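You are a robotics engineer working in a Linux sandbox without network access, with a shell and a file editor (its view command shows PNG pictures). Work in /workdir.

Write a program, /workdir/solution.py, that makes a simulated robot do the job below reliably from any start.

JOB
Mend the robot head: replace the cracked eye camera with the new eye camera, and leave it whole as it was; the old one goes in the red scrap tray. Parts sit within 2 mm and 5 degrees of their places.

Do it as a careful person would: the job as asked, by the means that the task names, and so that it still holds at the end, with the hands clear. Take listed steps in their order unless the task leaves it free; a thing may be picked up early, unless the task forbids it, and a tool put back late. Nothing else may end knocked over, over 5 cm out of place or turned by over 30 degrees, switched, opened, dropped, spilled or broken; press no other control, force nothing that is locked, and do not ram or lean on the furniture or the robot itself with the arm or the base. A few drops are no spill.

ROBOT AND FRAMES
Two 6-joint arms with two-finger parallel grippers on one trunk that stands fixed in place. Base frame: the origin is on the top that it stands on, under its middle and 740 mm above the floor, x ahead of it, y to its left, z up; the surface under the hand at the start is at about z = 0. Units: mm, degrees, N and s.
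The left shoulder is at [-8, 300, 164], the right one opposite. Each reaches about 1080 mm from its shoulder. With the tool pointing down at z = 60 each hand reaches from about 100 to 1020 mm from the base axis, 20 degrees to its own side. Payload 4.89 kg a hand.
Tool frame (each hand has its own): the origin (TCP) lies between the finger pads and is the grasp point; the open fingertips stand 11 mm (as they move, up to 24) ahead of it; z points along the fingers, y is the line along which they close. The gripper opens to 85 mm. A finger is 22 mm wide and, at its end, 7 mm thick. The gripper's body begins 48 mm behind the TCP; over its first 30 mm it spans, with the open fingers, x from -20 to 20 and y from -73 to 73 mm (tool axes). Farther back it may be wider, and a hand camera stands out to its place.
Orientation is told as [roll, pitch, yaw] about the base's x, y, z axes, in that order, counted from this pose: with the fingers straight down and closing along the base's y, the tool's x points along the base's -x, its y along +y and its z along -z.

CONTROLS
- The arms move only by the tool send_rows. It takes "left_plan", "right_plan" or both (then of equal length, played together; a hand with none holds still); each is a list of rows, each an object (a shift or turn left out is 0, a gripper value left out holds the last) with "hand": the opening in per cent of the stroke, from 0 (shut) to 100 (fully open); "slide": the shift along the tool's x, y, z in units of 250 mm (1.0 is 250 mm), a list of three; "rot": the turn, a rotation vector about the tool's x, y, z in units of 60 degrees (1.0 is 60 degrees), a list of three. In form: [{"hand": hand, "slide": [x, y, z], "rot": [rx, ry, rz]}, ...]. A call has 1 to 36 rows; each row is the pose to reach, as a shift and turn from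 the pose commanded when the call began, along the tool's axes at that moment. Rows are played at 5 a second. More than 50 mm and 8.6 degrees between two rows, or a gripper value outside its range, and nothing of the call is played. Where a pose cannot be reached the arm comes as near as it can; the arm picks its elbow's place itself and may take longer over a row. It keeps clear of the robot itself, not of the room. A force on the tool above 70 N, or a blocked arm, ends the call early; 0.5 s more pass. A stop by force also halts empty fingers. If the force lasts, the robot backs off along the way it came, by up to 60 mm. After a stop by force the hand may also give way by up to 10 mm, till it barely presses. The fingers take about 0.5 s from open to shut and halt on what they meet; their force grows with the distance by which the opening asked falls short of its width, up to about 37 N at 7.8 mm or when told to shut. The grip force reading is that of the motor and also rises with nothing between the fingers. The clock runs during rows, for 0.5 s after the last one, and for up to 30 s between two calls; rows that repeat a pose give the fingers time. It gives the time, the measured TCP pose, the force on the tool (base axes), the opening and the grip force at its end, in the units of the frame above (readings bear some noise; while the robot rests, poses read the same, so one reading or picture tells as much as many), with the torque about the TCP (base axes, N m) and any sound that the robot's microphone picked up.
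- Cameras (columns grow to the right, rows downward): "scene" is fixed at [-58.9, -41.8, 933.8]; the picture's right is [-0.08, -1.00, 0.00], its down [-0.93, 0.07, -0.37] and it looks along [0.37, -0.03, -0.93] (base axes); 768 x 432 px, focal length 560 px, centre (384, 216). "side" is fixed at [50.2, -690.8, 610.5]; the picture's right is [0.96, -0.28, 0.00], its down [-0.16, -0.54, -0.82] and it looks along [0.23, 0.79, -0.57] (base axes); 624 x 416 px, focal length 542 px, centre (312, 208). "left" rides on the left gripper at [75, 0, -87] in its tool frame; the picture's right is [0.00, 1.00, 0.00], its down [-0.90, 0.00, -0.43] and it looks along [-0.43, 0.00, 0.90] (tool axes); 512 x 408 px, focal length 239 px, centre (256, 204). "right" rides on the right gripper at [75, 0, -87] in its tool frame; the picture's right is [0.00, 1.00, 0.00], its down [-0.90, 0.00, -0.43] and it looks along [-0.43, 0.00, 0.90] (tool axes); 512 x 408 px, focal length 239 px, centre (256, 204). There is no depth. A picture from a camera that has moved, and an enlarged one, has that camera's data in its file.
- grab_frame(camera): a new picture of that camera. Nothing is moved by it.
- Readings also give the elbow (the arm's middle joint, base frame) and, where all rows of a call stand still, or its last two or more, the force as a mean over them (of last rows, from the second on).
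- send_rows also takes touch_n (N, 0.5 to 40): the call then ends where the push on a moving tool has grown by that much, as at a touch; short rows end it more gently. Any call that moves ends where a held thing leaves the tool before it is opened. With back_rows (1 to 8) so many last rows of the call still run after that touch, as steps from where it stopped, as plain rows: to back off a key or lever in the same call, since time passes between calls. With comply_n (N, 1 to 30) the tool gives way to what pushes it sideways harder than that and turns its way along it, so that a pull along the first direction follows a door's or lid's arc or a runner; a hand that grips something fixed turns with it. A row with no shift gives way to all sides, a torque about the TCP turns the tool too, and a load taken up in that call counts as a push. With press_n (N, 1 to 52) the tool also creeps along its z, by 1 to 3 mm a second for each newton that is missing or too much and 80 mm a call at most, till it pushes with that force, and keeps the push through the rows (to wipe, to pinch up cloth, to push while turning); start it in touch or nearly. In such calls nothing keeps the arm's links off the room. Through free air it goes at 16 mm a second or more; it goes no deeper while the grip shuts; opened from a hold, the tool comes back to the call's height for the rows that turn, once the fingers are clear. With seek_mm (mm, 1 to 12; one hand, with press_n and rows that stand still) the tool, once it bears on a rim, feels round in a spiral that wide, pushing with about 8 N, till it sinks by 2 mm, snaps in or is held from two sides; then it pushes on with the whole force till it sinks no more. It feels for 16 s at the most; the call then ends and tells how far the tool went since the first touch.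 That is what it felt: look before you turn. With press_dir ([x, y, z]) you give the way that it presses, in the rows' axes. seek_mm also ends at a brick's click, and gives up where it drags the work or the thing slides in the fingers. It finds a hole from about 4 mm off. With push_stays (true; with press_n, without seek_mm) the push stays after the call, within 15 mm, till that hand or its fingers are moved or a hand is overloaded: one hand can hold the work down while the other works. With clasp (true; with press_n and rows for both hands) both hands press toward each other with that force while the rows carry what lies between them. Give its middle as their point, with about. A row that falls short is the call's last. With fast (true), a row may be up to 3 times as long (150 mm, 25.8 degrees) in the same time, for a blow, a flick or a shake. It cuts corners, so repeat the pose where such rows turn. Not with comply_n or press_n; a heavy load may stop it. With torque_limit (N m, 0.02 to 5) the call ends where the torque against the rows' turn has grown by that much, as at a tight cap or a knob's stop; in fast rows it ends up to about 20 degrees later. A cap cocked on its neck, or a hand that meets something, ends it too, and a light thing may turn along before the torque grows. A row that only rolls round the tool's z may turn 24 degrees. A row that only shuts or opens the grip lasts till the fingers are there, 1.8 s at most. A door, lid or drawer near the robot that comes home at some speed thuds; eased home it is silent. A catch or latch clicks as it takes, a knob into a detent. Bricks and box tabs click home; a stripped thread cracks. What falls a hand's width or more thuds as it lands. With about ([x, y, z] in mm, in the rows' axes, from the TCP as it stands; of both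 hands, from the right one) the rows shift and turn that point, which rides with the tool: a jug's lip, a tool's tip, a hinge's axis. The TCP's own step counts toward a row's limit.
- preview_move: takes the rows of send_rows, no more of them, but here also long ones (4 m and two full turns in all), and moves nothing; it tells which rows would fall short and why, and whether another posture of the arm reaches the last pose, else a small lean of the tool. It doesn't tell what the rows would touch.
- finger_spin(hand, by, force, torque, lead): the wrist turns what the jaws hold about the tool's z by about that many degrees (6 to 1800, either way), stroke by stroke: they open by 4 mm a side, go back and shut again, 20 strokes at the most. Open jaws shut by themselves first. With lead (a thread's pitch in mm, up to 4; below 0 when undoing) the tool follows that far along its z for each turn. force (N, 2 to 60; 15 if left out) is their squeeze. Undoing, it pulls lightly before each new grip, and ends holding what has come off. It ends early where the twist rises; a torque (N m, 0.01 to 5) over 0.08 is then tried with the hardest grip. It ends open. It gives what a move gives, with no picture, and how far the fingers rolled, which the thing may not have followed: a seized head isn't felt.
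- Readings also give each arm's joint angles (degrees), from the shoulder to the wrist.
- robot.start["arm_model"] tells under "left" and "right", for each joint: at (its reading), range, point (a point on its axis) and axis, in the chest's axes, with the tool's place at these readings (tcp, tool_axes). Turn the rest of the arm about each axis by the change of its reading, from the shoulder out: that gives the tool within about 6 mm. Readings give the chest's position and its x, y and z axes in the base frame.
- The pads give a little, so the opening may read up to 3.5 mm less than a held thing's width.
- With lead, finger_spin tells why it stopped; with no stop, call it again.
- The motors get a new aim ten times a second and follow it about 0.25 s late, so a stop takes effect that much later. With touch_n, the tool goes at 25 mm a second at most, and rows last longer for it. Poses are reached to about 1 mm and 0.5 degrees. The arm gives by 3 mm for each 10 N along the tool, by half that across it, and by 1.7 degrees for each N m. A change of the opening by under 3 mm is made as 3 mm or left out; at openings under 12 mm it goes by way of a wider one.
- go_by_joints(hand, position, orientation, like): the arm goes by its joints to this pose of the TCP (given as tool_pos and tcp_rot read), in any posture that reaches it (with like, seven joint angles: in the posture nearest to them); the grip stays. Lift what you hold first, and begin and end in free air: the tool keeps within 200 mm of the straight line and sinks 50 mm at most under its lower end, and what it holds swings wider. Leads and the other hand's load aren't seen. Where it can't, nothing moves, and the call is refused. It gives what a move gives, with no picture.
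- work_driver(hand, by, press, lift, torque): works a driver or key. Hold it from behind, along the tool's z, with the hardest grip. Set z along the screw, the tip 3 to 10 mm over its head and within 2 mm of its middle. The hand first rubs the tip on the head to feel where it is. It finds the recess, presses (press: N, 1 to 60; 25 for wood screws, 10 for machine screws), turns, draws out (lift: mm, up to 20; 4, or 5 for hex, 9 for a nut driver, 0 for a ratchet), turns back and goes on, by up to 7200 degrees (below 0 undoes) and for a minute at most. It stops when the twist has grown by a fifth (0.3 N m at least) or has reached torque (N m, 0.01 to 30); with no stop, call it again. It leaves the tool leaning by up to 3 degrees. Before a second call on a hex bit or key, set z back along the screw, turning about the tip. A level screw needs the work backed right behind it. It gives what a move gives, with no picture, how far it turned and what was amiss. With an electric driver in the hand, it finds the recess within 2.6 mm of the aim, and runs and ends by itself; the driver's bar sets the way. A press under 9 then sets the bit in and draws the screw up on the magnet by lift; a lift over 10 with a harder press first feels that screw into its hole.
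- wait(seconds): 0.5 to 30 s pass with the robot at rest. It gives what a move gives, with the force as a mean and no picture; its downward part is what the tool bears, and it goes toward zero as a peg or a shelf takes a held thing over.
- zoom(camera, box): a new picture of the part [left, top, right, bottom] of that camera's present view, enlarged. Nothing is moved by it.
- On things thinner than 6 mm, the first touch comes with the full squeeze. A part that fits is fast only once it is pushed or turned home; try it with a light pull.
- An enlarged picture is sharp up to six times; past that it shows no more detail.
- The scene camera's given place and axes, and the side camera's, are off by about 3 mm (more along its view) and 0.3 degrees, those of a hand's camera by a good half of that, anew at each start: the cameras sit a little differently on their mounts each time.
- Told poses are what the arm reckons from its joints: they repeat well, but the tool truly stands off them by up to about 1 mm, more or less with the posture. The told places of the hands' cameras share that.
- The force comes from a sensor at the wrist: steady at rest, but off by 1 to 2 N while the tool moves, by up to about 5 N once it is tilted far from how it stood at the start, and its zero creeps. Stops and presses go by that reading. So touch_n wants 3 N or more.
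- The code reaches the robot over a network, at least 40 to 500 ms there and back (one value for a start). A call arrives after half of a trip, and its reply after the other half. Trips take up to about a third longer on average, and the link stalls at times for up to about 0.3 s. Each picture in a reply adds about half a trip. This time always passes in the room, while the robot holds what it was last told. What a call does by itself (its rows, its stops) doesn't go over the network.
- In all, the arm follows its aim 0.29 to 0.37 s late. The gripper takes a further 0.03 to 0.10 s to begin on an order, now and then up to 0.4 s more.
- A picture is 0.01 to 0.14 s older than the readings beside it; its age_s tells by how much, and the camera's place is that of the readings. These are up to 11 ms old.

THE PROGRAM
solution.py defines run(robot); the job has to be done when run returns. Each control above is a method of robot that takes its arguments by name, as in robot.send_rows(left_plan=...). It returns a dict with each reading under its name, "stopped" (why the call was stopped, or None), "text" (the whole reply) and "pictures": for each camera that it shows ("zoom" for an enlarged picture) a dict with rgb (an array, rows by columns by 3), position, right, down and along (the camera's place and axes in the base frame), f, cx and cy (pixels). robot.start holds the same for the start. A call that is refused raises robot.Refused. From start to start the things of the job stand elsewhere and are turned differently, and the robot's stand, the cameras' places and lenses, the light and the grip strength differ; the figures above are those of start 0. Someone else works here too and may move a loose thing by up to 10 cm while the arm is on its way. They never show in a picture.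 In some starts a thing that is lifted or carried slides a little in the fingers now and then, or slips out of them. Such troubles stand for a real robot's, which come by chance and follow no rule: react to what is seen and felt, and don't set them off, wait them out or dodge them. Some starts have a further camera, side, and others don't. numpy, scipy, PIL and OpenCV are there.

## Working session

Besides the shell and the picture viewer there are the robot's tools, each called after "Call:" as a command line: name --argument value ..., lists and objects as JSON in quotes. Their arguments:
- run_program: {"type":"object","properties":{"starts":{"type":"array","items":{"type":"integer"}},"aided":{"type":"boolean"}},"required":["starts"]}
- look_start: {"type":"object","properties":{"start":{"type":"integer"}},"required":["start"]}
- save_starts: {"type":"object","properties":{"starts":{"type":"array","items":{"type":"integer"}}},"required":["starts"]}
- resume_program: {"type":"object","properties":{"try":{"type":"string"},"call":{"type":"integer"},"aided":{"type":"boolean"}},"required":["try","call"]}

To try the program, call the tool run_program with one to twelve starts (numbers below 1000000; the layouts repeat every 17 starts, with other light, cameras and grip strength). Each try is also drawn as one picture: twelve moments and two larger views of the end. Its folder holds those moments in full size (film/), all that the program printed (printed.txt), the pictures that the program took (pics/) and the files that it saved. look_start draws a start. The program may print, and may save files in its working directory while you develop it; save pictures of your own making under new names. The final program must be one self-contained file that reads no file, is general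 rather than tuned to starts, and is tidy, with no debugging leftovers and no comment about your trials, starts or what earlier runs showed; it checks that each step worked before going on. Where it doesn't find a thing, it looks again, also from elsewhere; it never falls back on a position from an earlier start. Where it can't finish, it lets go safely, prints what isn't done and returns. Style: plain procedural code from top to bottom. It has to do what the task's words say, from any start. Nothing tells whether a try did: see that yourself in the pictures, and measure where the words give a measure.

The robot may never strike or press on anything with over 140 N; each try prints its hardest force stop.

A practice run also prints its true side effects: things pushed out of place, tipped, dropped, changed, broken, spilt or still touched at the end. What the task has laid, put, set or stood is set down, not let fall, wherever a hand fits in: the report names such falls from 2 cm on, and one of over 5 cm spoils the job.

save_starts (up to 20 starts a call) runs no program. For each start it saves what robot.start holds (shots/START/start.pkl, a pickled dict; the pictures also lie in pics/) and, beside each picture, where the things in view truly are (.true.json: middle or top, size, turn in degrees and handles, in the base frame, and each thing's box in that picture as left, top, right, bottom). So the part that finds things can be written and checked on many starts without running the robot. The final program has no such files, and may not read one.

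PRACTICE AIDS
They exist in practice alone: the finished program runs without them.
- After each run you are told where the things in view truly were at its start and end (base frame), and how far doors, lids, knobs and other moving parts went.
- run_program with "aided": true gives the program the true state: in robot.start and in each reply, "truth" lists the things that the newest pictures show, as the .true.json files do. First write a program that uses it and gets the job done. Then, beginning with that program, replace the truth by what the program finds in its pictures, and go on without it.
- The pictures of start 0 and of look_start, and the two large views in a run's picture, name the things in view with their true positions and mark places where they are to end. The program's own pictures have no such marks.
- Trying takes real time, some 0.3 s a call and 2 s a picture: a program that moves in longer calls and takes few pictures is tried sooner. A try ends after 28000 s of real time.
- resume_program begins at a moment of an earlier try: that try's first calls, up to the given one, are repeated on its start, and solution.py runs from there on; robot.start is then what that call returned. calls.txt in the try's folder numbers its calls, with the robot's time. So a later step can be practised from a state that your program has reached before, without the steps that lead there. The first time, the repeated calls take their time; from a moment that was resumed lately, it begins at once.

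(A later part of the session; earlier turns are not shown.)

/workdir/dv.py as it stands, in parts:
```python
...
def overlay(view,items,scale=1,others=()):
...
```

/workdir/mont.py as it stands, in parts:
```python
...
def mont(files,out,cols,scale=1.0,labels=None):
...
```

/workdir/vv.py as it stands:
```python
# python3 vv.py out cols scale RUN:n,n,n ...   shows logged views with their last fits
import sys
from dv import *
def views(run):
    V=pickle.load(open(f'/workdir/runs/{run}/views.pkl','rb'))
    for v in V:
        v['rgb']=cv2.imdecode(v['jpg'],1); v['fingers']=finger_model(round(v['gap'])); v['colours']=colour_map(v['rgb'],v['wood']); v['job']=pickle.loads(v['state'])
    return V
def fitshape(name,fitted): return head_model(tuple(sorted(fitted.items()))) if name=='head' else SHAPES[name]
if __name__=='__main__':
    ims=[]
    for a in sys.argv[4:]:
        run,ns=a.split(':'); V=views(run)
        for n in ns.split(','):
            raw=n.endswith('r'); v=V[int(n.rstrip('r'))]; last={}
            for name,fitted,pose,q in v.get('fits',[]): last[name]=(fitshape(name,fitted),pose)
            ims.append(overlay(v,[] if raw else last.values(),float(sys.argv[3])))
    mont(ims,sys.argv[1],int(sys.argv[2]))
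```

Call:
run_program --starts '[0,2,3,4,5,6,8,10,11,12,13,15]' --aided true

```text
start 0: the program ran to its end; ended at 1468 s after 1951 calls; force stops 0; side effects: none; picture: runs/016_start0/film.png
truly, at the start (base frame, mm): robot head middle [233.0, -79.0, 56.0], turned -137.0 degrees; skull cap middle [248.0, -96.0, 101.0], turned -137.0 degrees; eye camera middle [241.0, -56.0, 89.0], turned -137.0 degrees; eye camera middle [221.0, -233.0, 14.0], turned 172.0 degrees; pointed ear middle [288.0, -89.0, 127.0], turned -137.0 degrees; pointed ear middle [239.0, -134.0, 127.0], turned -137.0 degrees; cracked eye camera middle [210.0, -85.0, 89.0], turned -137.0 degrees; head scrap top [284.0, 137.0, 4.0], turned -87.0 degrees; spare eye board middle [283.0, -278.0, 14.0], turned -98.0 degrees; head leaflet middle [583.0, -33.0, 133.0], turned -82.0 degrees; red scrap tray middle [284.0, 137.0, 14.0], turned -87.0 degrees
truly, at the end (base frame, mm): robot head middle [233.0, -79.0, 56.0], turned -137.0 degrees; skull cap middle [435.0, -385.0, 29.0], turned -140.0 degrees; eye camera middle [240.0, -56.0, 89.0], turned -137.0 degrees; eye camera middle [405.0, -105.0, 16.0], turned -60.0 degrees; pointed ear middle [425.0, -204.0, 27.0], turned -140.0 degrees; pointed ear middle [375.0, -15.0, 27.0], turned -140.0 degrees; cracked eye camera middle [278.0, 146.0, 16.0], turned -140.0 degrees; head scrap top [284.0, 137.0, 4.0], turned -87.0 degrees; spare eye board middle [283.0, -278.0, 14.0], turned -98.0 degrees; red scrap tray middle [284.0, 137.0, 14.0], turned -87.0 degrees; head leaflet middle [583.0, -33.0, 133.0], turned -82.0 degrees
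t300 c233 Trouble: the cracked eye did not stay where it was set down.
t406 c399 Trouble: the cracked eye is not to be seen.
t508 c497 Trouble: the cracked eye is not to be seen.
t762 c676 Trouble: the cracked eye is not to be seen.
t865 c1049 Trouble: the cracked eye is not to be seen.
t1046 c1409 Trouble: the cracked eye is not to be seen.
t1269 c1575 Trouble: the cracked eye is not to be seen.
t1369 c1948 Trouble: the cracked eye is not to be seen.
t1369 c1948 Not done: put the cracked eye in the tray; plug the new eye in; put the cap on; put the right ear on; put the left ear on.
calls 1951 views 202 real 3958s

start 2: the simulator could not run this start; take another

start 3: the program ran to its end; ended at 1384 s after 1036 calls; force stops 0; side effects: none; picture: runs/016_start3/film.png
truly, at the start (base frame, mm): robot head middle [248.0, -67.0, 56.0], turned -45.0 degrees; skull cap middle [265.0, -51.0, 101.0], turned -45.0 degrees; eye camera middle [226.0, -60.0, 89.0], turned -45.0 degrees; eye camera middle [203.0, -220.0, 15.0], turned -163.0 degrees; pointed ear middle [257.0, -12.0, 127.0], turned -45.0 degrees; pointed ear middle [304.0, -58.0, 127.0], turned -45.0 degrees; cracked eye camera middle [256.0, -89.0, 89.0], turned -45.0 degrees; head scrap top [244.0, 135.0, 4.0], turned -94.0 degrees; red scrap tray middle [244.0, 135.0, 14.0], turned -94.0 degrees; spare eye board middle [283.0, -244.0, 14.0], turned -89.0 degrees; head leaflet middle [587.0, -121.0, 133.0], turned -78.0 degrees
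truly, at the end (base frame, mm): robot head middle [249.0, -67.0, 56.0], turned -45.0 degrees; skull cap middle [335.0, -425.0, 29.0], turned -40.0 degrees; eye camera middle [226.0, -60.0, 89.0], turned -45.0 degrees; eye camera middle [395.0, -105.0, 12.0], turned 180.0 degrees; pointed ear middle [385.0, 145.0, 27.0], turned -40.0 degrees; pointed ear middle [365.0, 35.0, 27.0], turned 20.0 degrees; cracked eye camera middle [237.0, 126.0, 16.0], turned -40.0 degrees; head scrap top [244.0, 135.0, 4.0], turned -94.0 degrees; red scrap tray middle [244.0, 135.0, 14.0], turned -94.0 degrees
t362 c260 Trouble: the cracked eye did not stay where it was set down.
t459 c342 Trouble: the cracked eye is not to be seen.
t570 c433 Trouble: the cracked eye is not to be seen.
t822 c566 Trouble: the cracked eye is not to be seen.
t972 c699 Trouble: the cracked eye is not to be seen.
t1122 c832 Trouble: the cracked eye is not to be seen.
t1255 c938 Trouble: the cracked eye is not to be seen.
t1378 c1032 Trouble: the cracked eye is not to be seen.
t1378 c1032 Not done: put the cracked eye in the tray; plug the new eye in; put the cap on; put the right ear on; put the left ear on.
t1382 c1036 Trouble: the arm cannot get there.
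calls 1036 views 211 real 3343s

start 4: the program ran to its end; ended at 211 s after 528 calls; force stops 0; side effects: none; picture: runs/016_start4/film.png
truly, at the start (base frame, mm): robot head middle [213.0, -54.0, 56.0], turned -61.0 degrees; skull cap middle [233.0, -43.0, 101.0], turned -61.0 degrees; eye camera middle [193.0, -41.0, 89.0], turned -61.0 degrees; eye camera middle [198.0, -292.0, 23.0], turned 51.0 degrees; pointed ear middle [236.0, -3.0, 127.0], turned -61.0 degrees; pointed ear middle [269.0, -61.0, 127.0], turned -61.0 degrees; cracked eye camera middle [214.0, -78.0, 89.0], turned -61.0 degrees; head scrap top [203.0, 149.0, 4.0], turned -90.0 degrees; head leaflet middle [544.0, -207.0, 133.0], turned -81.0 degrees; spare eye board middle [238.0, -290.0, 14.0], turned -87.0 degrees; red scrap tray middle [203.0, 149.0, 14.0], turned -90.0 degrees
truly, at the end (base frame, mm): robot head middle [213.0, -54.0, 56.0], turned -61.0 degrees; skull cap middle [233.0, -43.0, 101.0], turned -61.0 degrees; eye camera middle [193.0, -41.0, 89.0], turned -61.0 degrees; eye camera middle [344.0, 106.0, 16.0], turned 20.0 degrees; pointed ear middle [236.0, -3.0, 127.0], turned -61.0 degrees; pointed ear middle [269.0, -61.0, 127.0], turned -61.0 degrees; cracked eye camera middle [214.0, -78.0, 89.0], turned -61.0 degrees; head scrap top [203.0, 149.0, 4.0], turned -90.0 degrees; red scrap tray middle [203.0, 149.0, 14.0], turned -90.0 degrees; head leaflet middle [544.0, -207.0, 133.0], turned -81.0 degrees
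t65 c62 Trouble: the new eye slipped out of the fingers.
t168 c263 Trouble: the arm cannot get there.
t181 c306 Trouble: the arm cannot get to a view of the table.
t186 c349 Trouble: the arm cannot get to a view of the table.
t190 c392 Trouble: the arm cannot get to a view of the table.
t195 c435 Trouble: the arm cannot get to a view of the table.
t200 c478 Trouble: the arm cannot get to a view of the table.
t205 c521 Trouble: the arm cannot get to a view of the table.
t205 c521 Not done: stand the new eye up; take the left ear off; take the right ear off; take the cap off; find out which eye is cracked; put the cracked eye in the tray; plug the new eye in; put the cap on; put the right ear on; put the left ear on.
t210 c528 Trouble: the arm cannot get there.
calls 528 views 28 real 674s

start 5: the simulator could not run this start; take another

start 6: the simulator could not run this start; take another

start 8: the program ran to its end; ended at 1360 s after 1078 calls; force stops 0; side effects: none; picture: runs/016_start8/film.png
truly, at the start (base frame, mm): robot head middle [235.0, -32.0, 56.0], turned -82.0 degrees; skull cap middle [258.0, -29.0, 101.0], turned -82.0 degrees; eye camera middle [221.0, -12.0, 89.0], turned -82.0 degrees; eye camera middle [313.0, -244.0, 23.0], turned -96.0 degrees; pointed ear middle [275.0, 7.0, 127.0], turned -82.0 degrees; pointed ear middle [284.0, -58.0, 127.0], turned -82.0 degrees; cracked eye camera middle [227.0, -54.0, 89.0], turned -82.0 degrees; head scrap top [295.0, 139.0, 4.0], turned -101.0 degrees; red scrap tray middle [295.0, 139.0, 14.0], turned -101.0 degrees; head leaflet middle [582.0, -29.0, 133.0], turned -93.0 degrees; spare eye board middle [295.0, -276.0, 14.0], turned -90.0 degrees
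truly, at the end (base frame, mm): robot head middle [235.0, -32.0, 56.0], turned -82.0 degrees; skull cap middle [336.0, -455.0, 29.0], turned -80.0 degrees; eye camera middle [221.0, -12.0, 89.0], turned -82.0 degrees; eye camera middle [386.0, -135.0, 16.0], turned -60.0 degrees; pointed ear middle [155.0, -165.0, 27.0], turned -80.0 degrees; pointed ear middle [395.0, -25.0, 27.0], turned -20.0 degrees; cracked eye camera middle [288.0, 139.0, 16.0], turned -80.0 degrees; head scrap top [295.0, 139.0, 4.0], turned -101.0 degrees; spare eye board middle [295.0, -276.0, 14.0], turned -90.0 degrees; red scrap tray middle [295.0, 139.0, 14.0], turned -101.0 degrees; head leaflet middle [582.0, -29.0, 133.0], turned -93.0 degrees
t93 c72 Trouble: the hand met something on its way down.
t117 c90 Trouble: the hand met something on its way down.
t142 c108 Trouble: the hand met something on its way down.
t169 c129 Trouble: the hand met something on its way down.
t196 c150 Trouble: the hand met something on its way down.
t426 c326 Trouble: the cracked eye did not stay where it was set down.
t516 c410 Trouble: the cracked eye is not to be seen.
t702 c508 Trouble: the cracked eye is not to be seen.
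t877 c663 Trouble: the cracked eye is not to be seen.
t999 c769 Trouble: the cracked eye is not to be seen.
t1121 c875 Trouble: the cracked eye is not to be seen.
t1232 c969 Trouble: the cracked eye is not to be seen.
t1354 c1075 Trouble: the cracked eye is not to be seen.
t1354 c1075 Not done: put the cracked eye in the tray; plug the new eye in; put the cap on; put the right ear on; put the left ear on.
calls 1078 views 224 real 3329s

start 10: the program ran to its end; ended at 1289 s after 914 calls; force stops 0; side effects: none; picture: runs/016_start10/film.png
truly, at the start (base frame, mm): robot head middle [288.0, -108.0, 56.0], turned -142.0 degrees; skull cap middle [302.0, -126.0, 101.0], turned -142.0 degrees; eye camera middle [297.0, -86.0, 89.0], turned -142.0 degrees; eye camera middle [188.0, -321.0, 23.0], turned -90.0 degrees; pointed ear middle [341.0, -123.0, 127.0], turned -142.0 degrees; pointed ear middle [289.0, -164.0, 127.0], turned -142.0 degrees; cracked eye camera middle [264.0, -112.0, 89.0], turned -142.0 degrees; head scrap top [181.0, 149.0, 4.0], turned -94.0 degrees; head leaflet middle [530.0, -68.0, 133.0], turned -97.0 degrees; spare eye board middle [224.0, -322.0, 14.0], turned -97.0 degrees; red scrap tray middle [181.0, 149.0, 14.0], turned -94.0 degrees; motor card board middle [540.0, 140.0, 614.0], turned -90.0 degrees; purple motor card middle [482.0, 109.0, 635.0], turned -90.0 degrees; purple motor card middle [482.0, 165.0, 635.0], turned -90.0 degrees; purple motor card middle [482.0, 221.0, 635.0], turned -90.0 degrees
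truly, at the end (base frame, mm): robot head middle [288.0, -108.0, 56.0], turned -142.0 degrees; skull cap middle [435.0, -486.0, 29.0], turned -140.0 degrees; eye camera middle [298.0, -86.0, 89.0], turned -142.0 degrees; eye camera middle [396.0, -345.0, 16.0], turned -60.0 degrees; pointed ear middle [346.0, 45.0, 27.0], turned -140.0 degrees; pointed ear middle [145.0, -155.0, 27.0], turned -140.0 degrees; cracked eye camera middle [171.0, 129.0, 16.0], turned -119.0 degrees; head scrap top [181.0, 149.0, 4.0], turned -94.0 degrees; spare eye board middle [224.0, -322.0, 14.0], turned -97.0 degrees; head leaflet middle [530.0, -68.0, 133.0], turned -97.0 degrees; purple motor card middle [482.0, 221.0, 635.0], turned -90.0 degrees; red scrap tray middle [181.0, 149.0, 14.0], turned -94.0 degrees; motor card board middle [540.0, 140.0, 614.0], turned -90.0 degrees; purple motor card middle [482.0, 165.0, 635.0], turned -90.0 degrees; purple motor card middle [482.0, 109.0, 635.0], turned -90.0 degrees
t323 c248 Trouble: the cracked eye did not stay where it was set down.
t422 c332 Trouble: the cracked eye is not to be seen.
t505 c404 Trouble: the cracked eye is not to be seen.
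t590 c476 Trouble: the cracked eye is not to be seen.
t808 c560 Trouble: the cracked eye is not to be seen.
t926 c645 Trouble: the cracked eye is not to be seen.
t1103 c778 Trouble: the cracked eye is not to be seen.
t1282 c911 Trouble: the cracked eye is not to be seen.
t1282 c911 Not done: put the cracked eye in the tray; plug the new eye in; put the cap on; put the right ear on; put the left ear on.
calls 914 views 207 real 3168s

start 11: the program ran to its end; ended at 1280 s after 919 calls; force stops 0; side effects: none; picture: runs/016_start11/film.png
truly, at the start (base frame, mm): robot head middle [315.0, -79.0, 56.0], turned -109.0 degrees; skull cap middle [337.0, -87.0, 101.0], turned -109.0 degrees; eye camera middle [311.0, -56.0, 89.0], turned -109.0 degrees; eye camera middle [314.0, -265.0, 23.0], turned 108.0 degrees; pointed ear middle [368.0, -62.0, 127.0], turned -109.0 degrees; pointed ear middle [347.0, -125.0, 127.0], turned -109.0 degrees; cracked eye camera middle [298.0, -95.0, 89.0], turned -109.0 degrees; head scrap top [266.0, 153.0, 4.0], turned -58.0 degrees; head leaflet middle [572.0, -47.0, 133.0], turned -88.0 degrees; red scrap tray middle [266.0, 153.0, 14.0], turned -58.0 degrees; spare eye board middle [299.0, -316.0, 14.0], turned -89.0 degrees
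truly, at the end (base frame, mm): robot head middle [315.0, -79.0, 56.0], turned -109.0 degrees; skull cap middle [336.0, -504.0, 29.0], turned -100.0 degrees; eye camera middle [311.0, -56.0, 89.0], turned -109.0 degrees; eye camera middle [166.0, -144.0, 16.0], turned -40.0 degrees; pointed ear middle [384.0, 46.0, 27.0], turned -100.0 degrees; pointed ear middle [174.0, 15.0, 27.0], turned -160.0 degrees; cracked eye camera middle [250.0, 156.0, 16.0], turned -100.0 degrees; head scrap top [266.0, 153.0, 4.0], turned -58.0 degrees; spare eye board middle [299.0, -316.0, 14.0], turned -89.0 degrees; red scrap tray middle [266.0, 153.0, 14.0], turned -58.0 degrees; head leaflet middle [572.0, -47.0, 133.0], turned -88.0 degrees
t314 c228 Trouble: the cracked eye did not stay where it was set down.
t434 c334 Trouble: the cracked eye is not to be seen.
t545 c433 Trouble: the cracked eye is not to be seen.
t740 c532 Trouble: the cracked eye is not to be seen.
t907 c631 Trouble: the cracked eye is not to be seen.
t1036 c730 Trouble: the cracked eye is not to be seen.
t1145 c818 Trouble: the cracked eye is not to be seen.
t1266 c913 Trouble: the cracked eye is not to be seen.
t1266 c913 Not done: put the cracked eye in the tray; plug the new eye in; put the cap on; put the right ear on; put the left ear on.
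calls 919 views 210 real 3137s

start 12: the simulator could not run this start; take another

start 13: the program ran to its end; ended at 306 s after 225 calls; force stops 0; side effects: none; picture: runs/016_start13/film.png
truly, at the start (base frame, mm): robot head middle [208.0, -101.0, 56.0], turned -56.0 degrees; skull cap middle [228.0, -88.0, 101.0], turned -56.0 degrees; eye camera middle [188.0, -89.0, 89.0], turned -56.0 degrees; eye camera middle [224.0, -411.0, 12.0], turned -38.0 degrees; pointed ear middle [228.0, -48.0, 127.0], turned -56.0 degrees; pointed ear middle [264.0, -103.0, 127.0], turned -56.0 degrees; cracked eye camera middle [211.0, -124.0, 89.0], turned -56.0 degrees; head scrap top [251.0, 186.0, 4.0], turned -123.0 degrees; head leaflet middle [538.0, -12.0, 133.0], turned -82.0 degrees; spare eye board middle [207.0, -308.0, 14.0], turned -73.0 degrees; red scrap tray middle [251.0, 186.0, 14.0], turned -123.0 degrees; motor card board middle [540.0, 140.0, 614.0], turned -90.0 degrees; orange clamp bar middle [548.0, 140.0, 623.0], turned -90.0 degrees; purple motor card middle [482.0, 109.0, 635.0], turned -90.0 degrees; purple motor card middle [482.0, 165.0, 635.0], turned -90.0 degrees; green blade fuse middle [478.0, -256.0, 628.0], turned -90.0 degrees
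truly, at the end (base frame, mm): robot head middle [208.0, -101.0, 56.0], turned -56.0 degrees; skull cap middle [228.0, -88.0, 101.0], turned -56.0 degrees; eye camera middle [188.0, -89.0, 89.0], turned -56.0 degrees; eye camera middle [284.0, -290.0, 12.0], turned -157.0 degrees; pointed ear middle [228.0, -48.0, 127.0], turned -56.0 degrees; pointed ear middle [264.0, -103.0, 127.0], turned -56.0 degrees; cracked eye camera middle [211.0, -124.0, 89.0], turned -56.0 degrees; head scrap top [251.0, 186.0, 4.0], turned -123.0 degrees; spare eye board middle [207.0, -308.0, 14.0], turned -73.0 degrees; red scrap tray middle [251.0, 186.0, 14.0], turned -123.0 degrees; head leaflet middle [538.0, -12.0, 133.0], turned -82.0 degrees; purple motor card middle [482.0, 221.0, 635.0], turned -90.0 degrees; motor card board middle [540.0, 140.0, 614.0], turned -90.0 degrees; purple motor card middle [482.0, 165.0, 635.0], turned -90.0 degrees; orange clamp bar middle [548.0, 140.0, 623.0], turned -90.0 degrees; black thumb nut middle [598.0, 170.0, 619.0], turned -90.0 degrees
t81 c69 Trouble: the hand met something on its way down.
t187 c144 Trouble: there is no place to set the new eye down.
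t213 c159 Trouble: there is no place to set the new eye down.
t227 c171 Trouble: there is no place to set the new eye down.
t240 c183 Trouble: there is no place to set the new eye down.
t254 c195 Trouble: there is no place to set the new eye down.
t268 c207 Trouble: there is no place to set the new eye down.
t281 c219 Trouble: there is no place to set the new eye down.
t281 c219 Not done: stand the new eye up; take the left ear off; take the right ear off; take the cap off; find out which eye is cracked; put the cracked eye in the tray; plug the new eye in; put the cap on; put the right ear on; put the left ear on.
t281 c219 Trouble: there is no place to set the new eye down.
calls 225 views 39 real 449s

start 15: the program did not end by itself; ended at 538 s after 508 calls; force stops 0; side effects: none; picture: runs/016_start15/film.png
truly, at the start (base frame, mm): robot head middle [186.0, -117.0, 56.0], turned -127.0 degrees; skull cap middle [205.0, -130.0, 101.0], turned -127.0 degrees; eye camera middle [190.0, -93.0, 89.0], turned -127.0 degrees; eye camera middle [252.0, -285.0, 23.0], turned 91.0 degrees; pointed ear middle [242.0, -117.0, 127.0], turned -127.0 degrees; pointed ear middle [202.0, -170.0, 127.0], turned -127.0 degrees; cracked eye camera middle [165.0, -127.0, 89.0], turned -127.0 degrees; head scrap top [194.0, 163.0, 4.0], turned -84.0 degrees; head leaflet middle [530.0, -73.0, 133.0], turned -77.0 degrees; red scrap tray middle [194.0, 163.0, 14.0], turned -84.0 degrees; spare eye board middle [239.0, -336.0, 14.0], turned -98.0 degrees
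truly, at the end (base frame, mm): robot head middle [186.0, -117.0, 56.0], turned -127.0 degrees; skull cap middle [416.0, -445.0, 29.0], turned -120.0 degrees; eye camera middle [190.0, -93.0, 89.0], turned -127.0 degrees; eye camera middle [325.0, -205.0, 16.0], turned 60.0 degrees; pointed ear middle [245.0, 16.0, 27.0], turned -120.0 degrees; pointed ear middle [315.0, -24.0, 27.0], turned -120.0 degrees; cracked eye camera middle [192.0, 167.0, 16.0], turned -100.0 degrees; head scrap top [194.0, 163.0, 4.0], turned -84.0 degrees; red scrap tray middle [194.0, 163.0, 14.0], turned -84.0 degrees; head leaflet middle [530.0, -73.0, 133.0], turned -77.0 degrees
t247 c215 Trouble: the cracked eye did not stay where it was set down.
t311 c286 Trouble: the cracked eye is not to be seen.
t379 c358 Trouble: the cracked eye is not to be seen.
t446 c430 Trouble: the cracked eye is not to be seen.
t513 c502 Trouble: the cracked eye is not to be seen.
```

```bash
cd /workdir; df -h . | tail -1; du -sh runs; for s in 0 3 8 10 11 15; do echo == $s; grep -v '   play' runs/016_start$s/log.txt | grep -v preview | grep -B7 -m1 "did not stay" | cut -c1-150; done
```

```text
/dev/vda        252G  8.9G   73G  11% /
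7.3G	runs
== 0
[279 c215]   fit cracked eye views [44] q 0.78 -> 289.0 132.5 53.7 5.9 -0.2 -140.0 moved 8.2 13.9
[279 c215]   grip 0.0 1.6 19.2 -0.0 5.7 90.0
[289 c220]   fit cracked eye views [45] q 0.46 -> 288.6 132.0 22.7 -0.2 -0.3 -140.1 moved 1.1 0.3
[289 c220] > examine cracked eye
[300 c233]   fit tray views [46, 47, 48] q 0.90 -> 284.9 136.7 -0.3 -0.5 -0.3 91.6 moved 0.5 0.7
[300 c233]   fit cracked eye views [46, 47, 48] q 0.55 -> 269.1 138.2 16.2 -29.7 -8.3 122.2 moved 5.4 10.6
[300 c233]   fit cracked eye views [46, 47, 48] q 0.45 -> 269.5 138.5 15.7 -28.9 -8.0 122.5 moved 0.7 0.9
[300 c233] PRINT Trouble: the cracked eye did not stay where it was set down.
== 3
[338 c242]   fit cracked eye views [47] q 0.77 -> 248.9 139.9 55.2 -4.1 -0.0 -40.0 moved 5.5 24.2
[338 c242]   grip 0.2 -0.6 16.5 0.0 1.6 90.0
[348 c247]   fit cracked eye views [48] q 0.40 -> 246.9 138.0 22.3 -0.7 -0.3 -35.3 moved 2.1 4.9
[348 c247] > examine cracked eye
[362 c260]   fit tray views [49, 50, 51] q 0.89 -> 244.4 133.8 -1.5 0.2 -0.1 -94.8 moved 0.6 0.8
[362 c260]   fit cracked eye views [49, 50, 51] q 0.39 -> 242.9 112.6 25.7 15.1 -3.1 -116.9 moved 6.5 67.2
[362 c260]   fit cracked eye views [49, 50, 51] q 0.35 -> 243.1 113.0 25.7 15.6 -2.9 -115.3 moved 0.4 1.7
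[362 c260] PRINT Trouble: the cracked eye did not stay where it was set down.
== 8
[405 c308]   fit cracked eye views [61] q 0.78 -> 304.2 141.5 52.8 -3.7 0.2 -80.0 moved 5.7 23.8
[405 c308]   grip -0.2 0.5 16.1 0.0 2.5 89.9
[414 c313]   fit cracked eye views [62] q 0.45 -> 303.2 141.1 22.5 0.8 1.4 -85.8 moved 1.3 6.2
[414 c313] > examine cracked eye
[426 c326]   fit tray views [63, 64, 65] q 0.83 -> 295.7 141.1 -4.4 -1.5 0.7 -101.2 moved 2.2 0.8
[426 c326]   fit cracked eye views [63, 64, 65] q 0.45 -> 296.1 123.3 16.8 -17.1 -1.2 -175.8 moved 6.5 10.2
[426 c326]   fit cracked eye views [63, 64, 65] q 0.34 -> 297.2 122.2 15.9 -11.4 4.0 -174.9 moved 1.8 7.6
[426 c326] PRINT Trouble: the cracked eye did not stay where it was set down.
== 10
[301 c230]   fit cracked eye views [44] q 0.78 -> 184.4 122.2 56.3 -4.4 -0.1 -120.3 moved 5.4 24.3
[301 c230]   grip -0.0 0.0 16.0 -0.0 2.2 90.2
[311 c235]   fit cracked eye views [45] q 0.55 -> 182.9 122.2 22.6 -0.6 1.6 -125.5 moved 1.9 6.0
[311 c235] > examine cracked eye
[323 c248]   fit tray views [46, 47, 48] q 0.87 -> 180.4 148.4 -1.2 -0.1 0.2 85.1 moved 2.0 0.2
[323 c248]   fit cracked eye views [46, 47, 48] q 0.58 -> 164.6 117.6 19.8 -25.3 12.1 151.8 moved 7.4 8.7
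[323 c248]   fit cracked eye views [46, 47, 48] q 0.59 -> 164.8 117.7 19.7 -25.6 12.6 151.9 moved 0.2 0.6
[323 c248] PRINT Trouble: the cracked eye did not stay where it was set down.
== 11
[291 c210]   fit cracked eye views [44] q 0.79 -> 273.4 150.0 56.7 -4.2 0.0 -100.2 moved 5.6 24.2
[291 c210]   grip -0.6 -0.2 16.3 -0.2 1.9 90.0
[301 c215]   fit cracked eye views [45] q 0.32 -> 270.5 151.6 22.1 1.2 0.5 -105.0 moved 2.6 5.2
[301 c215] > examine cracked eye
[314 c228]   fit tray views [46, 47, 48] q 0.90 -> 267.0 152.7 -0.5 -0.7 0.6 121.2 moved 0.7 0.3
[314 c228]   fit cracked eye views [46, 47, 48] q 0.39 -> 253.2 142.7 14.4 -31.1 -3.8 156.0 moved 7.8 15.8
[314 c228]   fit cracked eye views [46, 47, 48] q 0.27 -> 253.9 142.1 14.4 -28.1 0.2 159.0 moved 1.0 5.9
[314 c228] PRINT Trouble: the cracked eye did not stay where it was set down.
== 15
[227 c197]   fit cracked eye views [39] q 0.77 -> 213.5 163.0 58.5 -4.0 0.1 -100.2 moved 5.3 24.0
[227 c197]   grip -0.2 0.0 15.9 -0.1 2.0 90.2
[236 c202]   fit cracked eye views [40] q 0.41 -> 211.5 163.3 22.3 1.6 0.1 -105.0 moved 1.9 5.1
[236 c202] > examine cracked eye
[247 c215]   fit tray views [41, 42, 43] q 0.91 -> 193.4 163.0 0.2 -0.2 -0.0 -83.4 moved 0.6 0.3
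[247 c215]   fit cracked eye views [41, 42, 43] q 0.49 -> 188.6 153.3 20.0 -21.8 5.0 169.9 moved 1.9 26.4
[247 c215]   fit cracked eye views [41, 42, 43] q 0.49 -> 188.9 153.2 20.2 -21.0 7.8 170.2 moved 0.4 2.9
[247 c215] PRINT Trouble: the cracked eye did not stay where it was set down.
```

```bash
cd /workdir && for d in runs/00* runs/010* runs/011*; do rm -rf $d/pics; done; du -sh runs; cat > t8.py <<'E'
from vv import *
PAL=np.array([[190,160,110],[0,200,0],[220,0,0],[255,140,0],[255,230,0],[0,80,255],[0,0,0],[255,255,255],[110,110,110],[255,0,255]],np.uint8)
if __name__=='__main__':
  ims=[]
  for a in sys.argv[1:]:
    run,ns=a.split(':'); V=views(run)
    for n in ns.split(','):
        v=V[int(n)]; last={}
        for name,fitted,pose,q in v.get('fits',[]): last[name]=(fitshape(name,fitted),pose)
        last.pop('tray',None)
        ims+= [cv2.resize(overlay(v,last.values(),1),None,fx=.6,fy=.6), cv2.resize(PAL[v['colours']],None,fx=.6,fy=.6)]
  mont(ims,'m1.png',6)
E
python3 t8.py 016_start0:43,44,45,46,47,48 016_start11:44,45,46
```

```text
7.1G	runs
```

View /workdir/m1.png

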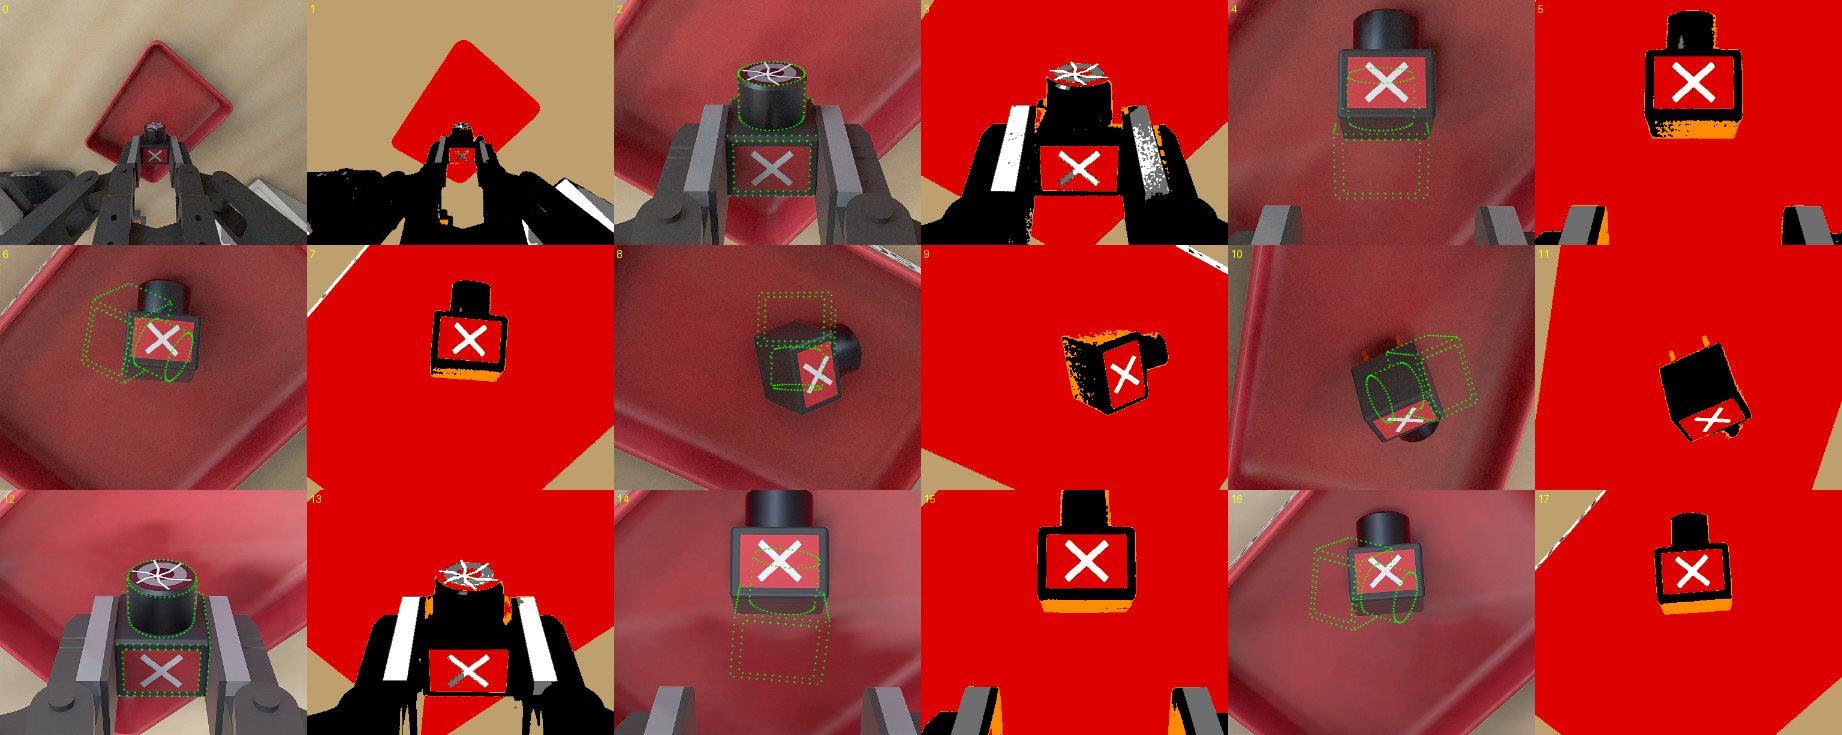

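```bash
cd /workdir && echo == 4; grep -v preview runs/016_start4/log.txt | grep -B22 -m1 "cannot get there" | cut -c1-190; grep -A6 -m1 "cannot get there" runs/016_start4/log.txt | cut -c1-190;  grep -B3 -m1 "cannot get there" runs/016_start4/log.txt | cut -c1-190; echo == 8; grep -v preview runs/016_start8/log.txt | grep -B12 -m1 "met something" | cut -c1-230;  grep -B1 "met something" runs/016_start8/log.txt | grep play| cut -c1-230
```

```text
== 4
[142 c132]    play n4  {'touch_n': 7} to 345.0 92.2 74.8 0.0 -31.0 -89.9 err 0.1 -0.3 -0.1 0.4d F -0.4 -0.9 0.3 T 0.16 -0.04 -0.01 gap 35.0/35 0.0N
[142 c133]   fit new eye views [23] q 0.94 -> 345.0 59.0 21.1 89.9 -0.1 179.9 moved 0.8 1.1
[143 c134]    play n2   to 345.1 90.4 75.7 -0.1 -29.9 -90.0 err 0.4 0.5 0.3 0.2d F -0.6 -0.8 0.3 T 0.16 -0.07 0.03 gap 35.0/None 0.0N
[146 c135]    play n3  {'touch_n': 7} to 345.0 66.5 34.1 -0.1 -29.9 -90.0 err -0.1 -0.1 -0.2 0.2d F -0.7 -0.6 0.8 T 0.16 -0.06 0.02 gap 35.0/None 0.1N
[147 c136]    play n3 C  to 345.0 66.5 34.1 -0.1 -29.9 -90.0 err -0.1 -0.1 -0.3 0.1d F -0.7 -0.6 0.8 T 0.16 -0.07 0.03 gap 23.9/0 24.0N
[149 c137]    play n5   to 345.0 66.5 59.1 -0.1 -29.9 -90.0 err -0.2 -0.4 0.0 0.1d F -0.3 -1.3 -0.3 T 0.18 -0.03 -0.01 gap 23.9/None 23.6N
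[149 c138]   fit new eye views [24] q 0.92 -> 344.4 58.9 46.4 89.9 -0.2 -179.8 moved 0.3 0.2
[149 c138]   grip -0.1 12.8 7.7 -0.2 60.1 89.7
[149 c150] > set_down
[152 c152]    play n2  {'touch_n': 10} to 345.0 66.4 62.1 -0.1 -29.9 -90.0 err -0.3 -0.1 -0.1 0.1d F -0.1 -1.0 -0.1 T 0.15 -0.01 -0.03 gap 23.9/None 23.3N
[156 c153]    play n17  {'touch_n': 10} to 341.2 98.4 62.1 -46.1 6.4 20.5 err 0.4 0.1 0.2 0.2d F -1.6 -2.0 -0.3 T 0.24 -0.17 0.15 gap 23.9/None 23.4N
[159 c154]    play n14  {'touch_n': 10} to 338.4 122.9 62.1 -0.2 60.1 109.7 err -0.2 0.5 0.3 0.2d F -1.8 -2.2 -0.1 T 0.23 -0.15 0.18 gap 23.9/None 23.3N
[159 c156]   fit new eye views [26] q 0.92 -> 342.5 111.5 54.7 -1.3 0.1 19.9 moved 0.3 1.2
[159 c156]   grip -0.1 12.5 7.8 -0.2 58.9 89.6
[162 c157]    play n2  {'touch_n': 7} to 338.5 122.5 32.2 -0.2 58.9 109.6 err -0.5 -0.0 -0.4 0.4d F -1.9 -2.1 -0.3 T 0.22 -0.16 0.21 gap 23.9/None 24.0N
[164 c158]    play n13 C {'touch_n': 3} to 338.5 122.5 20.2 -0.2 58.9 109.6 err -0.2 0.2 7.0 0.4d F -2.0 -2.0 1.1 T 0.22 -0.17 0.24 gap 23.9/None 23.8N stopped in row 7 (right hand): the for
[165 c159]    play n3 C  to 338.3 122.7 27.2 0.4 59.1 110.0 err 0.0 0.0 -0.1 0.0d F -1.7 -2.2 0.3 T 0.25 -0.14 0.20 gap 35.0/34.9 0.0N
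[168 c160]    play n7   to 324.5 161.5 51.8 0.4 59.1 110.0 err -0.1 -0.7 -0.2 0.0d F -1.6 -2.5 -0.4 T 0.20 -0.16 0.18 gap 35.0/None 0.1N
[168 c161]   fit new eye views [27] q 0.95 -> 342.1 110.7 19.2 0.9 0.4 20.1 moved 0.6 1.1
[168 c209]   grasp new eye use 1 width 24 gap 35 in part 0.0 2.6 14.8 0.0 -10.0 -90.0 lean 9
[168 c209] > pick_up new eye
[168 c257]   grasp new eye use 1 width 24 gap 35 in part 0.0 2.6 14.8 0.0 -10.0 -90.0 lean 9
[168 c263] PRINT Trouble: the arm cannot get there.
[168 c263] PRINT Trouble: the arm cannot get there.
[168 c263] > recover
[181 c264]    play n15 C {'touch_n': 15} to 324.4 160.8 189.0 0.4 59.1 110.0 err -0.1 0.7 -117.5 0.0d F -2.3 -1.7 -0.8 T 0.09 -0.22 0.23 gap 35.0/None 0.1N right hand out of reach, approache
[181 c264] > survey
[181 c265]    preview: right hand would fall short: row 1, 2, 3, 4, 5, 6, 7, 8, 9, 10, 11, 12, 13, 14, 15, 16, 17, 18, 19, 20, 21, 22, 23, 24 (
[181 c266]    preview: right hand would fall short: row 1, 2 (row 1: the arm would meet the other arm; short by 119.0 mm and 0.0 degrees; anoth
[181 c267]    preview: right hand would fall short: row 1, 2, 3 (row 1: the arm would meet the other arm; short by 119.0 mm and 0.0 degrees; an
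[168 c261]    preview: right hand would fall short: row 1, 2, 3, 4, 5, 6, 7, 8, 9, 10, 11, 12, 13, 14, 15, 16, 17, 18, 19, 20, 21, 22, 23, 24, 
[168 c262]    preview: right hand would fall short: row 1, 2 (row 1: the arm would meet the other arm; short by 127.0 mm and 0.0 degrees; anoth
[168 c263]    preview: right hand would fall short: row 1, 2, 3, 4, 5 (row 1: the arm would meet the other arm; short by 127.0 mm and 0.0 degre
[168 c263] PRINT Trouble: the arm cannot get there.
== 8
[73 c61]   grip 15.3 -5.7 -2.7 -2.8 85.1 -2.5
[76 c62]    play n2  {'touch_n': 7} to 383.6 -134.5 32.1 -0.3 -4.9 -0.2 err -0.1 -0.0 0.2 0.2d F 0.2 -0.4 0.2 T 0.05 0.03 0.01 gap 30.0/None 21.8N
[78 c63]    play n14 C {'touch_n': 3} to 383.6 -134.5 20.1 -0.3 -4.9 -0.2 err -0.0 -0.2 7.0 0.1d F 0.4 -0.1 0.1 T 0.03 0.06 0.01 gap 30.0/None 21.9N stopped in row 8 (right hand): the force on the tool changed by as much as was as
[80 c64]    play n3 C  to 383.6 -134.7 27.1 -0.2 -4.8 -0.2 err 0.0 -0.1 -0.1 0.1d F 0.4 -0.3 -0.1 T 0.04 0.06 0.00 gap 41.2/41.0 0.0N
[82 c65]    play n8   to 379.6 -134.5 74.9 -0.2 -4.8 -0.2 err -0.6 0.2 -0.1 0.0d F 0.3 0.2 0.2 T -0.04 0.04 0.02 gap 41.2/None 0.1N
[82 c66]   fit new eye views [14] q 0.93 -> 380.4 -128.5 12.3 179.2 -89.0 -179.0 moved 0.8 1.1
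[82 c67]   grasp new eye use 1 width 30 gap 35.5 in part 16.3 -6.0 6.5 0.0 55.0 0.0 lean 36
[82 c67] > pick_up new eye
[82 c68]   grasp new eye use 1 width 30 gap 35.5 in part 16.3 -6.0 6.5 0.0 55.0 0.0 lean 36
[85 c70]    play n4   to 379.0 -134.3 193.4 -0.2 -4.8 -0.2 err 0.6 -0.4 -0.3 0.0d F 0.1 -0.1 -1.3 T 0.02 -0.02 0.00 gap 41.2/None 0.0N
[87 c71]    play n5   to 345.4 -134.6 193.4 0.0 -36.0 0.1 err 0.6 0.5 -0.1 0.3d F 0.8 0.5 -1.5 T -0.04 -0.04 -0.05 gap 36.1/35.5 0.1N
[93 c72]    play n5  {'touch_n': 7} to 345.4 -134.6 67.3 0.0 -36.0 0.1 err 1.0 0.4 6.3 0.8d F 0.4 0.7 -1.3 T -0.09 -0.06 -0.08 gap 36.1/35.5 0.0N stopped in row 5 (right hand): the force on the tool changed by as much as was asked
[93 c72] PRINT Trouble: the hand met something on its way down.
[93 c72]    play n5  {'touch_n': 7} to 345.4 -134.6 67.3 0.0 -36.0 0.1 err 1.0 0.4 6.3 0.8d F 0.4 0.7 -1.3 T -0.09 -0.06 -0.08 gap 36.1/35.5 0.0N stopped in row 5 (right hand): the force on the tool changed by as much as was asked
[117 c90]    play n5  {'touch_n': 7} to 345.4 -134.6 67.3 0.0 -36.0 0.1 err 1.0 -0.4 1.2 1.1d F 1.6 0.7 -1.5 T -0.01 0.00 -0.10 gap 36.1/35.5 0.1N stopped in row 5 (right hand): the force on the tool changed by as much as was aske
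[142 c108]    play n5  {'touch_n': 7} to 345.4 -134.6 67.3 0.0 -36.0 0.1 err 1.0 0.2 4.6 0.9d F 0.7 0.7 -2.0 T -0.03 -0.13 -0.05 gap 36.1/35.5 0.1N stopped in row 5 (right hand): the force on the tool changed by as much as was ask
[169 c129]    play n3  {'touch_n': 7} to 373.5 -134.8 28.7 -0.3 -35.3 0.3 err -22.9 0.3 31.7 0.4d F 1.2 0.3 -2.1 T -0.09 -0.08 -0.10 gap 35.3/None 0.1N stopped in row 1 (right hand): the force on the tool changed by as much as was
[196 c150]    play n3  {'touch_n': 7} to 373.1 -134.4 28.9 -0.5 -34.9 0.5 err -22.3 0.3 32.6 0.3d F 1.3 -0.6 -1.5 T 0.06 -0.02 -0.02 gap 35.6/None 0.0N stopped in row 1 (right hand): the force on the tool changed by as much as was
```

```bash
cd /workdir && echo == 13; grep -v preview runs/016_start13/log.txt | grep -B8 -m1 "met something" | cut -c1-230;  grep -v preview runs/016_start13/log.txt | grep -A70 -m1 "met something" | grep -v '   play' | cut -c1-150; echo == 3; tail -8 runs/016_start3/log.txt | cut -c1-200; grep '   play' runs/016_start3/log.txt | tail -2 | cut -c1-200
```

```text
== 13
[54 c52] > pick_up new eye
[54 c62]   grasp new eye use 2 width 31 gap 42 in part -16.0 5.8 -4.0 -90.0 0.0 70.0 lean 20
[67 c64]    play n2   to 262.1 -287.3 194.2 0.0 -0.0 -30.0 err -0.3 -0.1 -0.0 0.3d F -0.2 0.1 -0.6 T 0.01 -0.02 0.00 gap 85.2/None 0.1N
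[70 c65]    play n5   to 250.9 -421.3 194.2 -0.8 20.0 -20.2 err -0.3 0.3 0.1 0.4d F 0.1 1.1 -0.9 T -0.14 0.06 0.09 gap 42.0/42 0.1N
[76 c66]    play n5  {'touch_n': 7} to 250.9 -421.3 73.2 -0.8 20.0 -20.2 err 0.1 0.3 0.1 0.3d F -0.4 0.7 -0.8 T -0.07 0.01 0.08 gap 42.0/42 0.1N
[76 c67]   fit new eye views [10] q 0.94 -> 227.8 -417.7 12.7 -1.3 89.3 -111.8 moved 1.0 0.6
[78 c68]    play n2   to 250.3 -421.0 73.8 -0.7 20.0 -20.8 err 0.6 -0.2 0.5 0.1d F -0.2 0.9 -1.1 T -0.08 0.03 0.08 gap 42.0/None 0.0N
[81 c69]    play n3  {'touch_n': 7} to 234.7 -415.8 28.7 -0.7 20.0 -20.8 err 1.0 -0.1 2.8 0.2d F 0.0 1.2 -0.9 T -0.15 0.04 0.10 gap 42.0/None 0.1N right hand out of reach, approached as far as the arm can: row 2 (row 2: the arm wo
[81 c69] PRINT Trouble: the hand met something on its way down.
[81 c69] PRINT Trouble: the hand met something on its way down.
[81 c69] > recover
[89 c70] > survey
[100 c82]   fit head views [11, 12, 13] q 0.73 -> 228.3 -89.0 0.9 0.8 -0.2 -56.5 moved 1.5 0.9
[100 c82]   fit tray views [11, 12, 13] q 0.77 -> 249.7 184.1 -1.6 -0.9 -0.7 57.2 moved 0.5 0.6
[100 c82]   fit board views [11, 12, 13] q 0.85 -> 207.4 -309.3 0.4 0.5 -0.4 -72.4 moved 0.0 0.1
[100 c82]   fit leaflet views [11, 12, 13] q 0.81 -> 538.6 -11.3 2.4 0.4 -0.1 -81.4 moved 1.2 0.4
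[100 c82] > make_handy new eye
[100 c95]   grasp new eye use 2 width 31 gap 42 in part -16.5 9.5 -4.0 -90.0 0.0 60.0 lean 30
[100 c95] > pick_up new eye
[100 c108]   grasp new eye use 2 width 31 gap 42 in part -16.5 9.5 -4.0 -90.0 0.0 60.0 lean 30
[124 c112]   fit new eye views [14] q 0.96 -> 227.8 -417.9 12.8 -38.9 89.4 -149.0 moved 0.3 0.6
[133 c117]   fit new eye views [15] q 0.95 -> 227.2 -417.9 38.0 40.4 89.1 -69.7 moved 0.3 1.0
[133 c117]   grip -16.1 10.0 -3.9 -90.1 0.0 59.0
[133 c120] > set_down
[150 c126]   fit new eye views [17] q 0.96 -> 332.1 -248.9 47.5 106.3 89.5 26.1 moved 0.3 0.6
[150 c126]   grip -15.6 10.1 -4.0 -90.2 0.0 58.4
[161 c131]   fit new eye views [18] q 0.93 -> 332.4 -248.9 13.7 -173.3 89.7 106.4 moved 0.9 0.1
[161 c132]   grasp new eye use 1 width 30 gap 41 in part -14.6 -6.0 12.3 0.0 50.0 180.0 lean 40
[161 c132] > pick_up new eye
[161 c133]   grasp new eye use 1 width 30 gap 41 in part -14.6 -6.0 12.3 0.0 50.0 180.0 lean 40
[177 c139]   fit new eye views [19] q 0.92 -> 332.3 -250.3 12.5 -122.6 89.6 156.9 moved 1.8 0.5
[187 c144]   fit new eye views [20] q 0.93 -> 331.5 -249.0 37.1 10.6 89.1 -70.0 moved 1.9 1.1
[187 c144]   grip -14.4 -5.7 14.4 -0.1 49.0 179.5
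[187 c144] PRINT Trouble: there is no place to set the new eye down.
[187 c144] > recover
[195 c145] > survey
[213 c159]   fit head views [21, 22, 23] q 0.73 -> 228.8 -88.6 1.5 1.1 -0.2 -56.5 moved 0.9 0.4
[213 c159]   fit tray views [21, 22, 23] q 0.75 -> 250.1 184.1 -1.7 -1.3 -0.9 56.3 moved 0.5 1.1
[213 c159]   fit board views [21, 22, 23] q 0.85 -> 207.4 -309.0 0.9 0.6 -0.3 -72.4 moved 0.5 0.1
[213 c159]   fit leaflet views [21, 22, 23] q 0.80 -> 538.4 -11.5 2.1 -0.3 -0.3 -81.0 moved 0.4 0.8
[213 c159] > make_handy new eye
[213 c159] PRINT Trouble: there is no place to set the new eye down.
[213 c159] > recover
[217 c160] > survey
[227 c171]   fit head views [24, 25, 26] q 0.71 -> 229.5 -88.2 1.2 1.5 -0.2 -56.8 moved 0.8 0.5
[227 c171]   fit tray views [24, 25, 26] q 0.74 -> 251.0 184.1 -2.0 -1.5 -0.9 55.7 moved 0.9 0.6
== 3
[1378 c1032]   fit cracked eye views [208, 209, 210] q 0.02 -> 131.3 -631.9 13.7 117.9 18.1 -79.4 moved 2.6 3.2
[1378 c1032] PRINT Trouble: the cracked eye is not to be seen.
[1378 c1032] PRINT Not done: put the cracked eye in the tray; plug the new eye in; put the cap on; put the right ear on; put the left ear on.
[1382 c1033]    play n2 C {'touch_n': 15} to 116.5 -705.7 170.0 -0.0 0.0 -0.0 err 0.0 -0.1 0.2 0.3d F -0.6 -0.8 0.3 T 0.14 -0.08 0.02 gap 85.2/None 0.0N
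[1382 c1034]    preview: right hand would fall short: row 3, 4, 5, 6 (row 3: the arm would meet the robot's body; short by 117.0 mm and 0.0 degre
[1382 c1035]    preview: right hand would fall short: row 2, 3, 4, 5, 6, 7, 8 (row 2: the arm would meet the robot's body; short by 12.0 mm and 0
[1382 c1036]    preview: right hand would fall short: row 2, 3, 4, 5, 6, 7, 8, 9 (row 2: the arm would meet the robot's body; short by 11.0 mm an
[1382 c1036] PRINT Trouble: the arm cannot get there.
[1378 c1031]    play n11   to 116.5 -705.7 170.0 0.0 0.0 0.0 err 0.0 -0.2 0.2 0.3d F -0.4 -0.9 -0.1 T 0.14 -0.04 0.01 gap 85.2/85 0.0N
[1382 c1033]    play n2 C {'touch_n': 15} to 116.5 -705.7 170.0 -0.0 0.0 -0.0 err 0.0 -0.1 0.2 0.3d F -0.6 -0.8 0.3 T 0.14 -0.08 0.02 gap 85.2/None 0.0N
```

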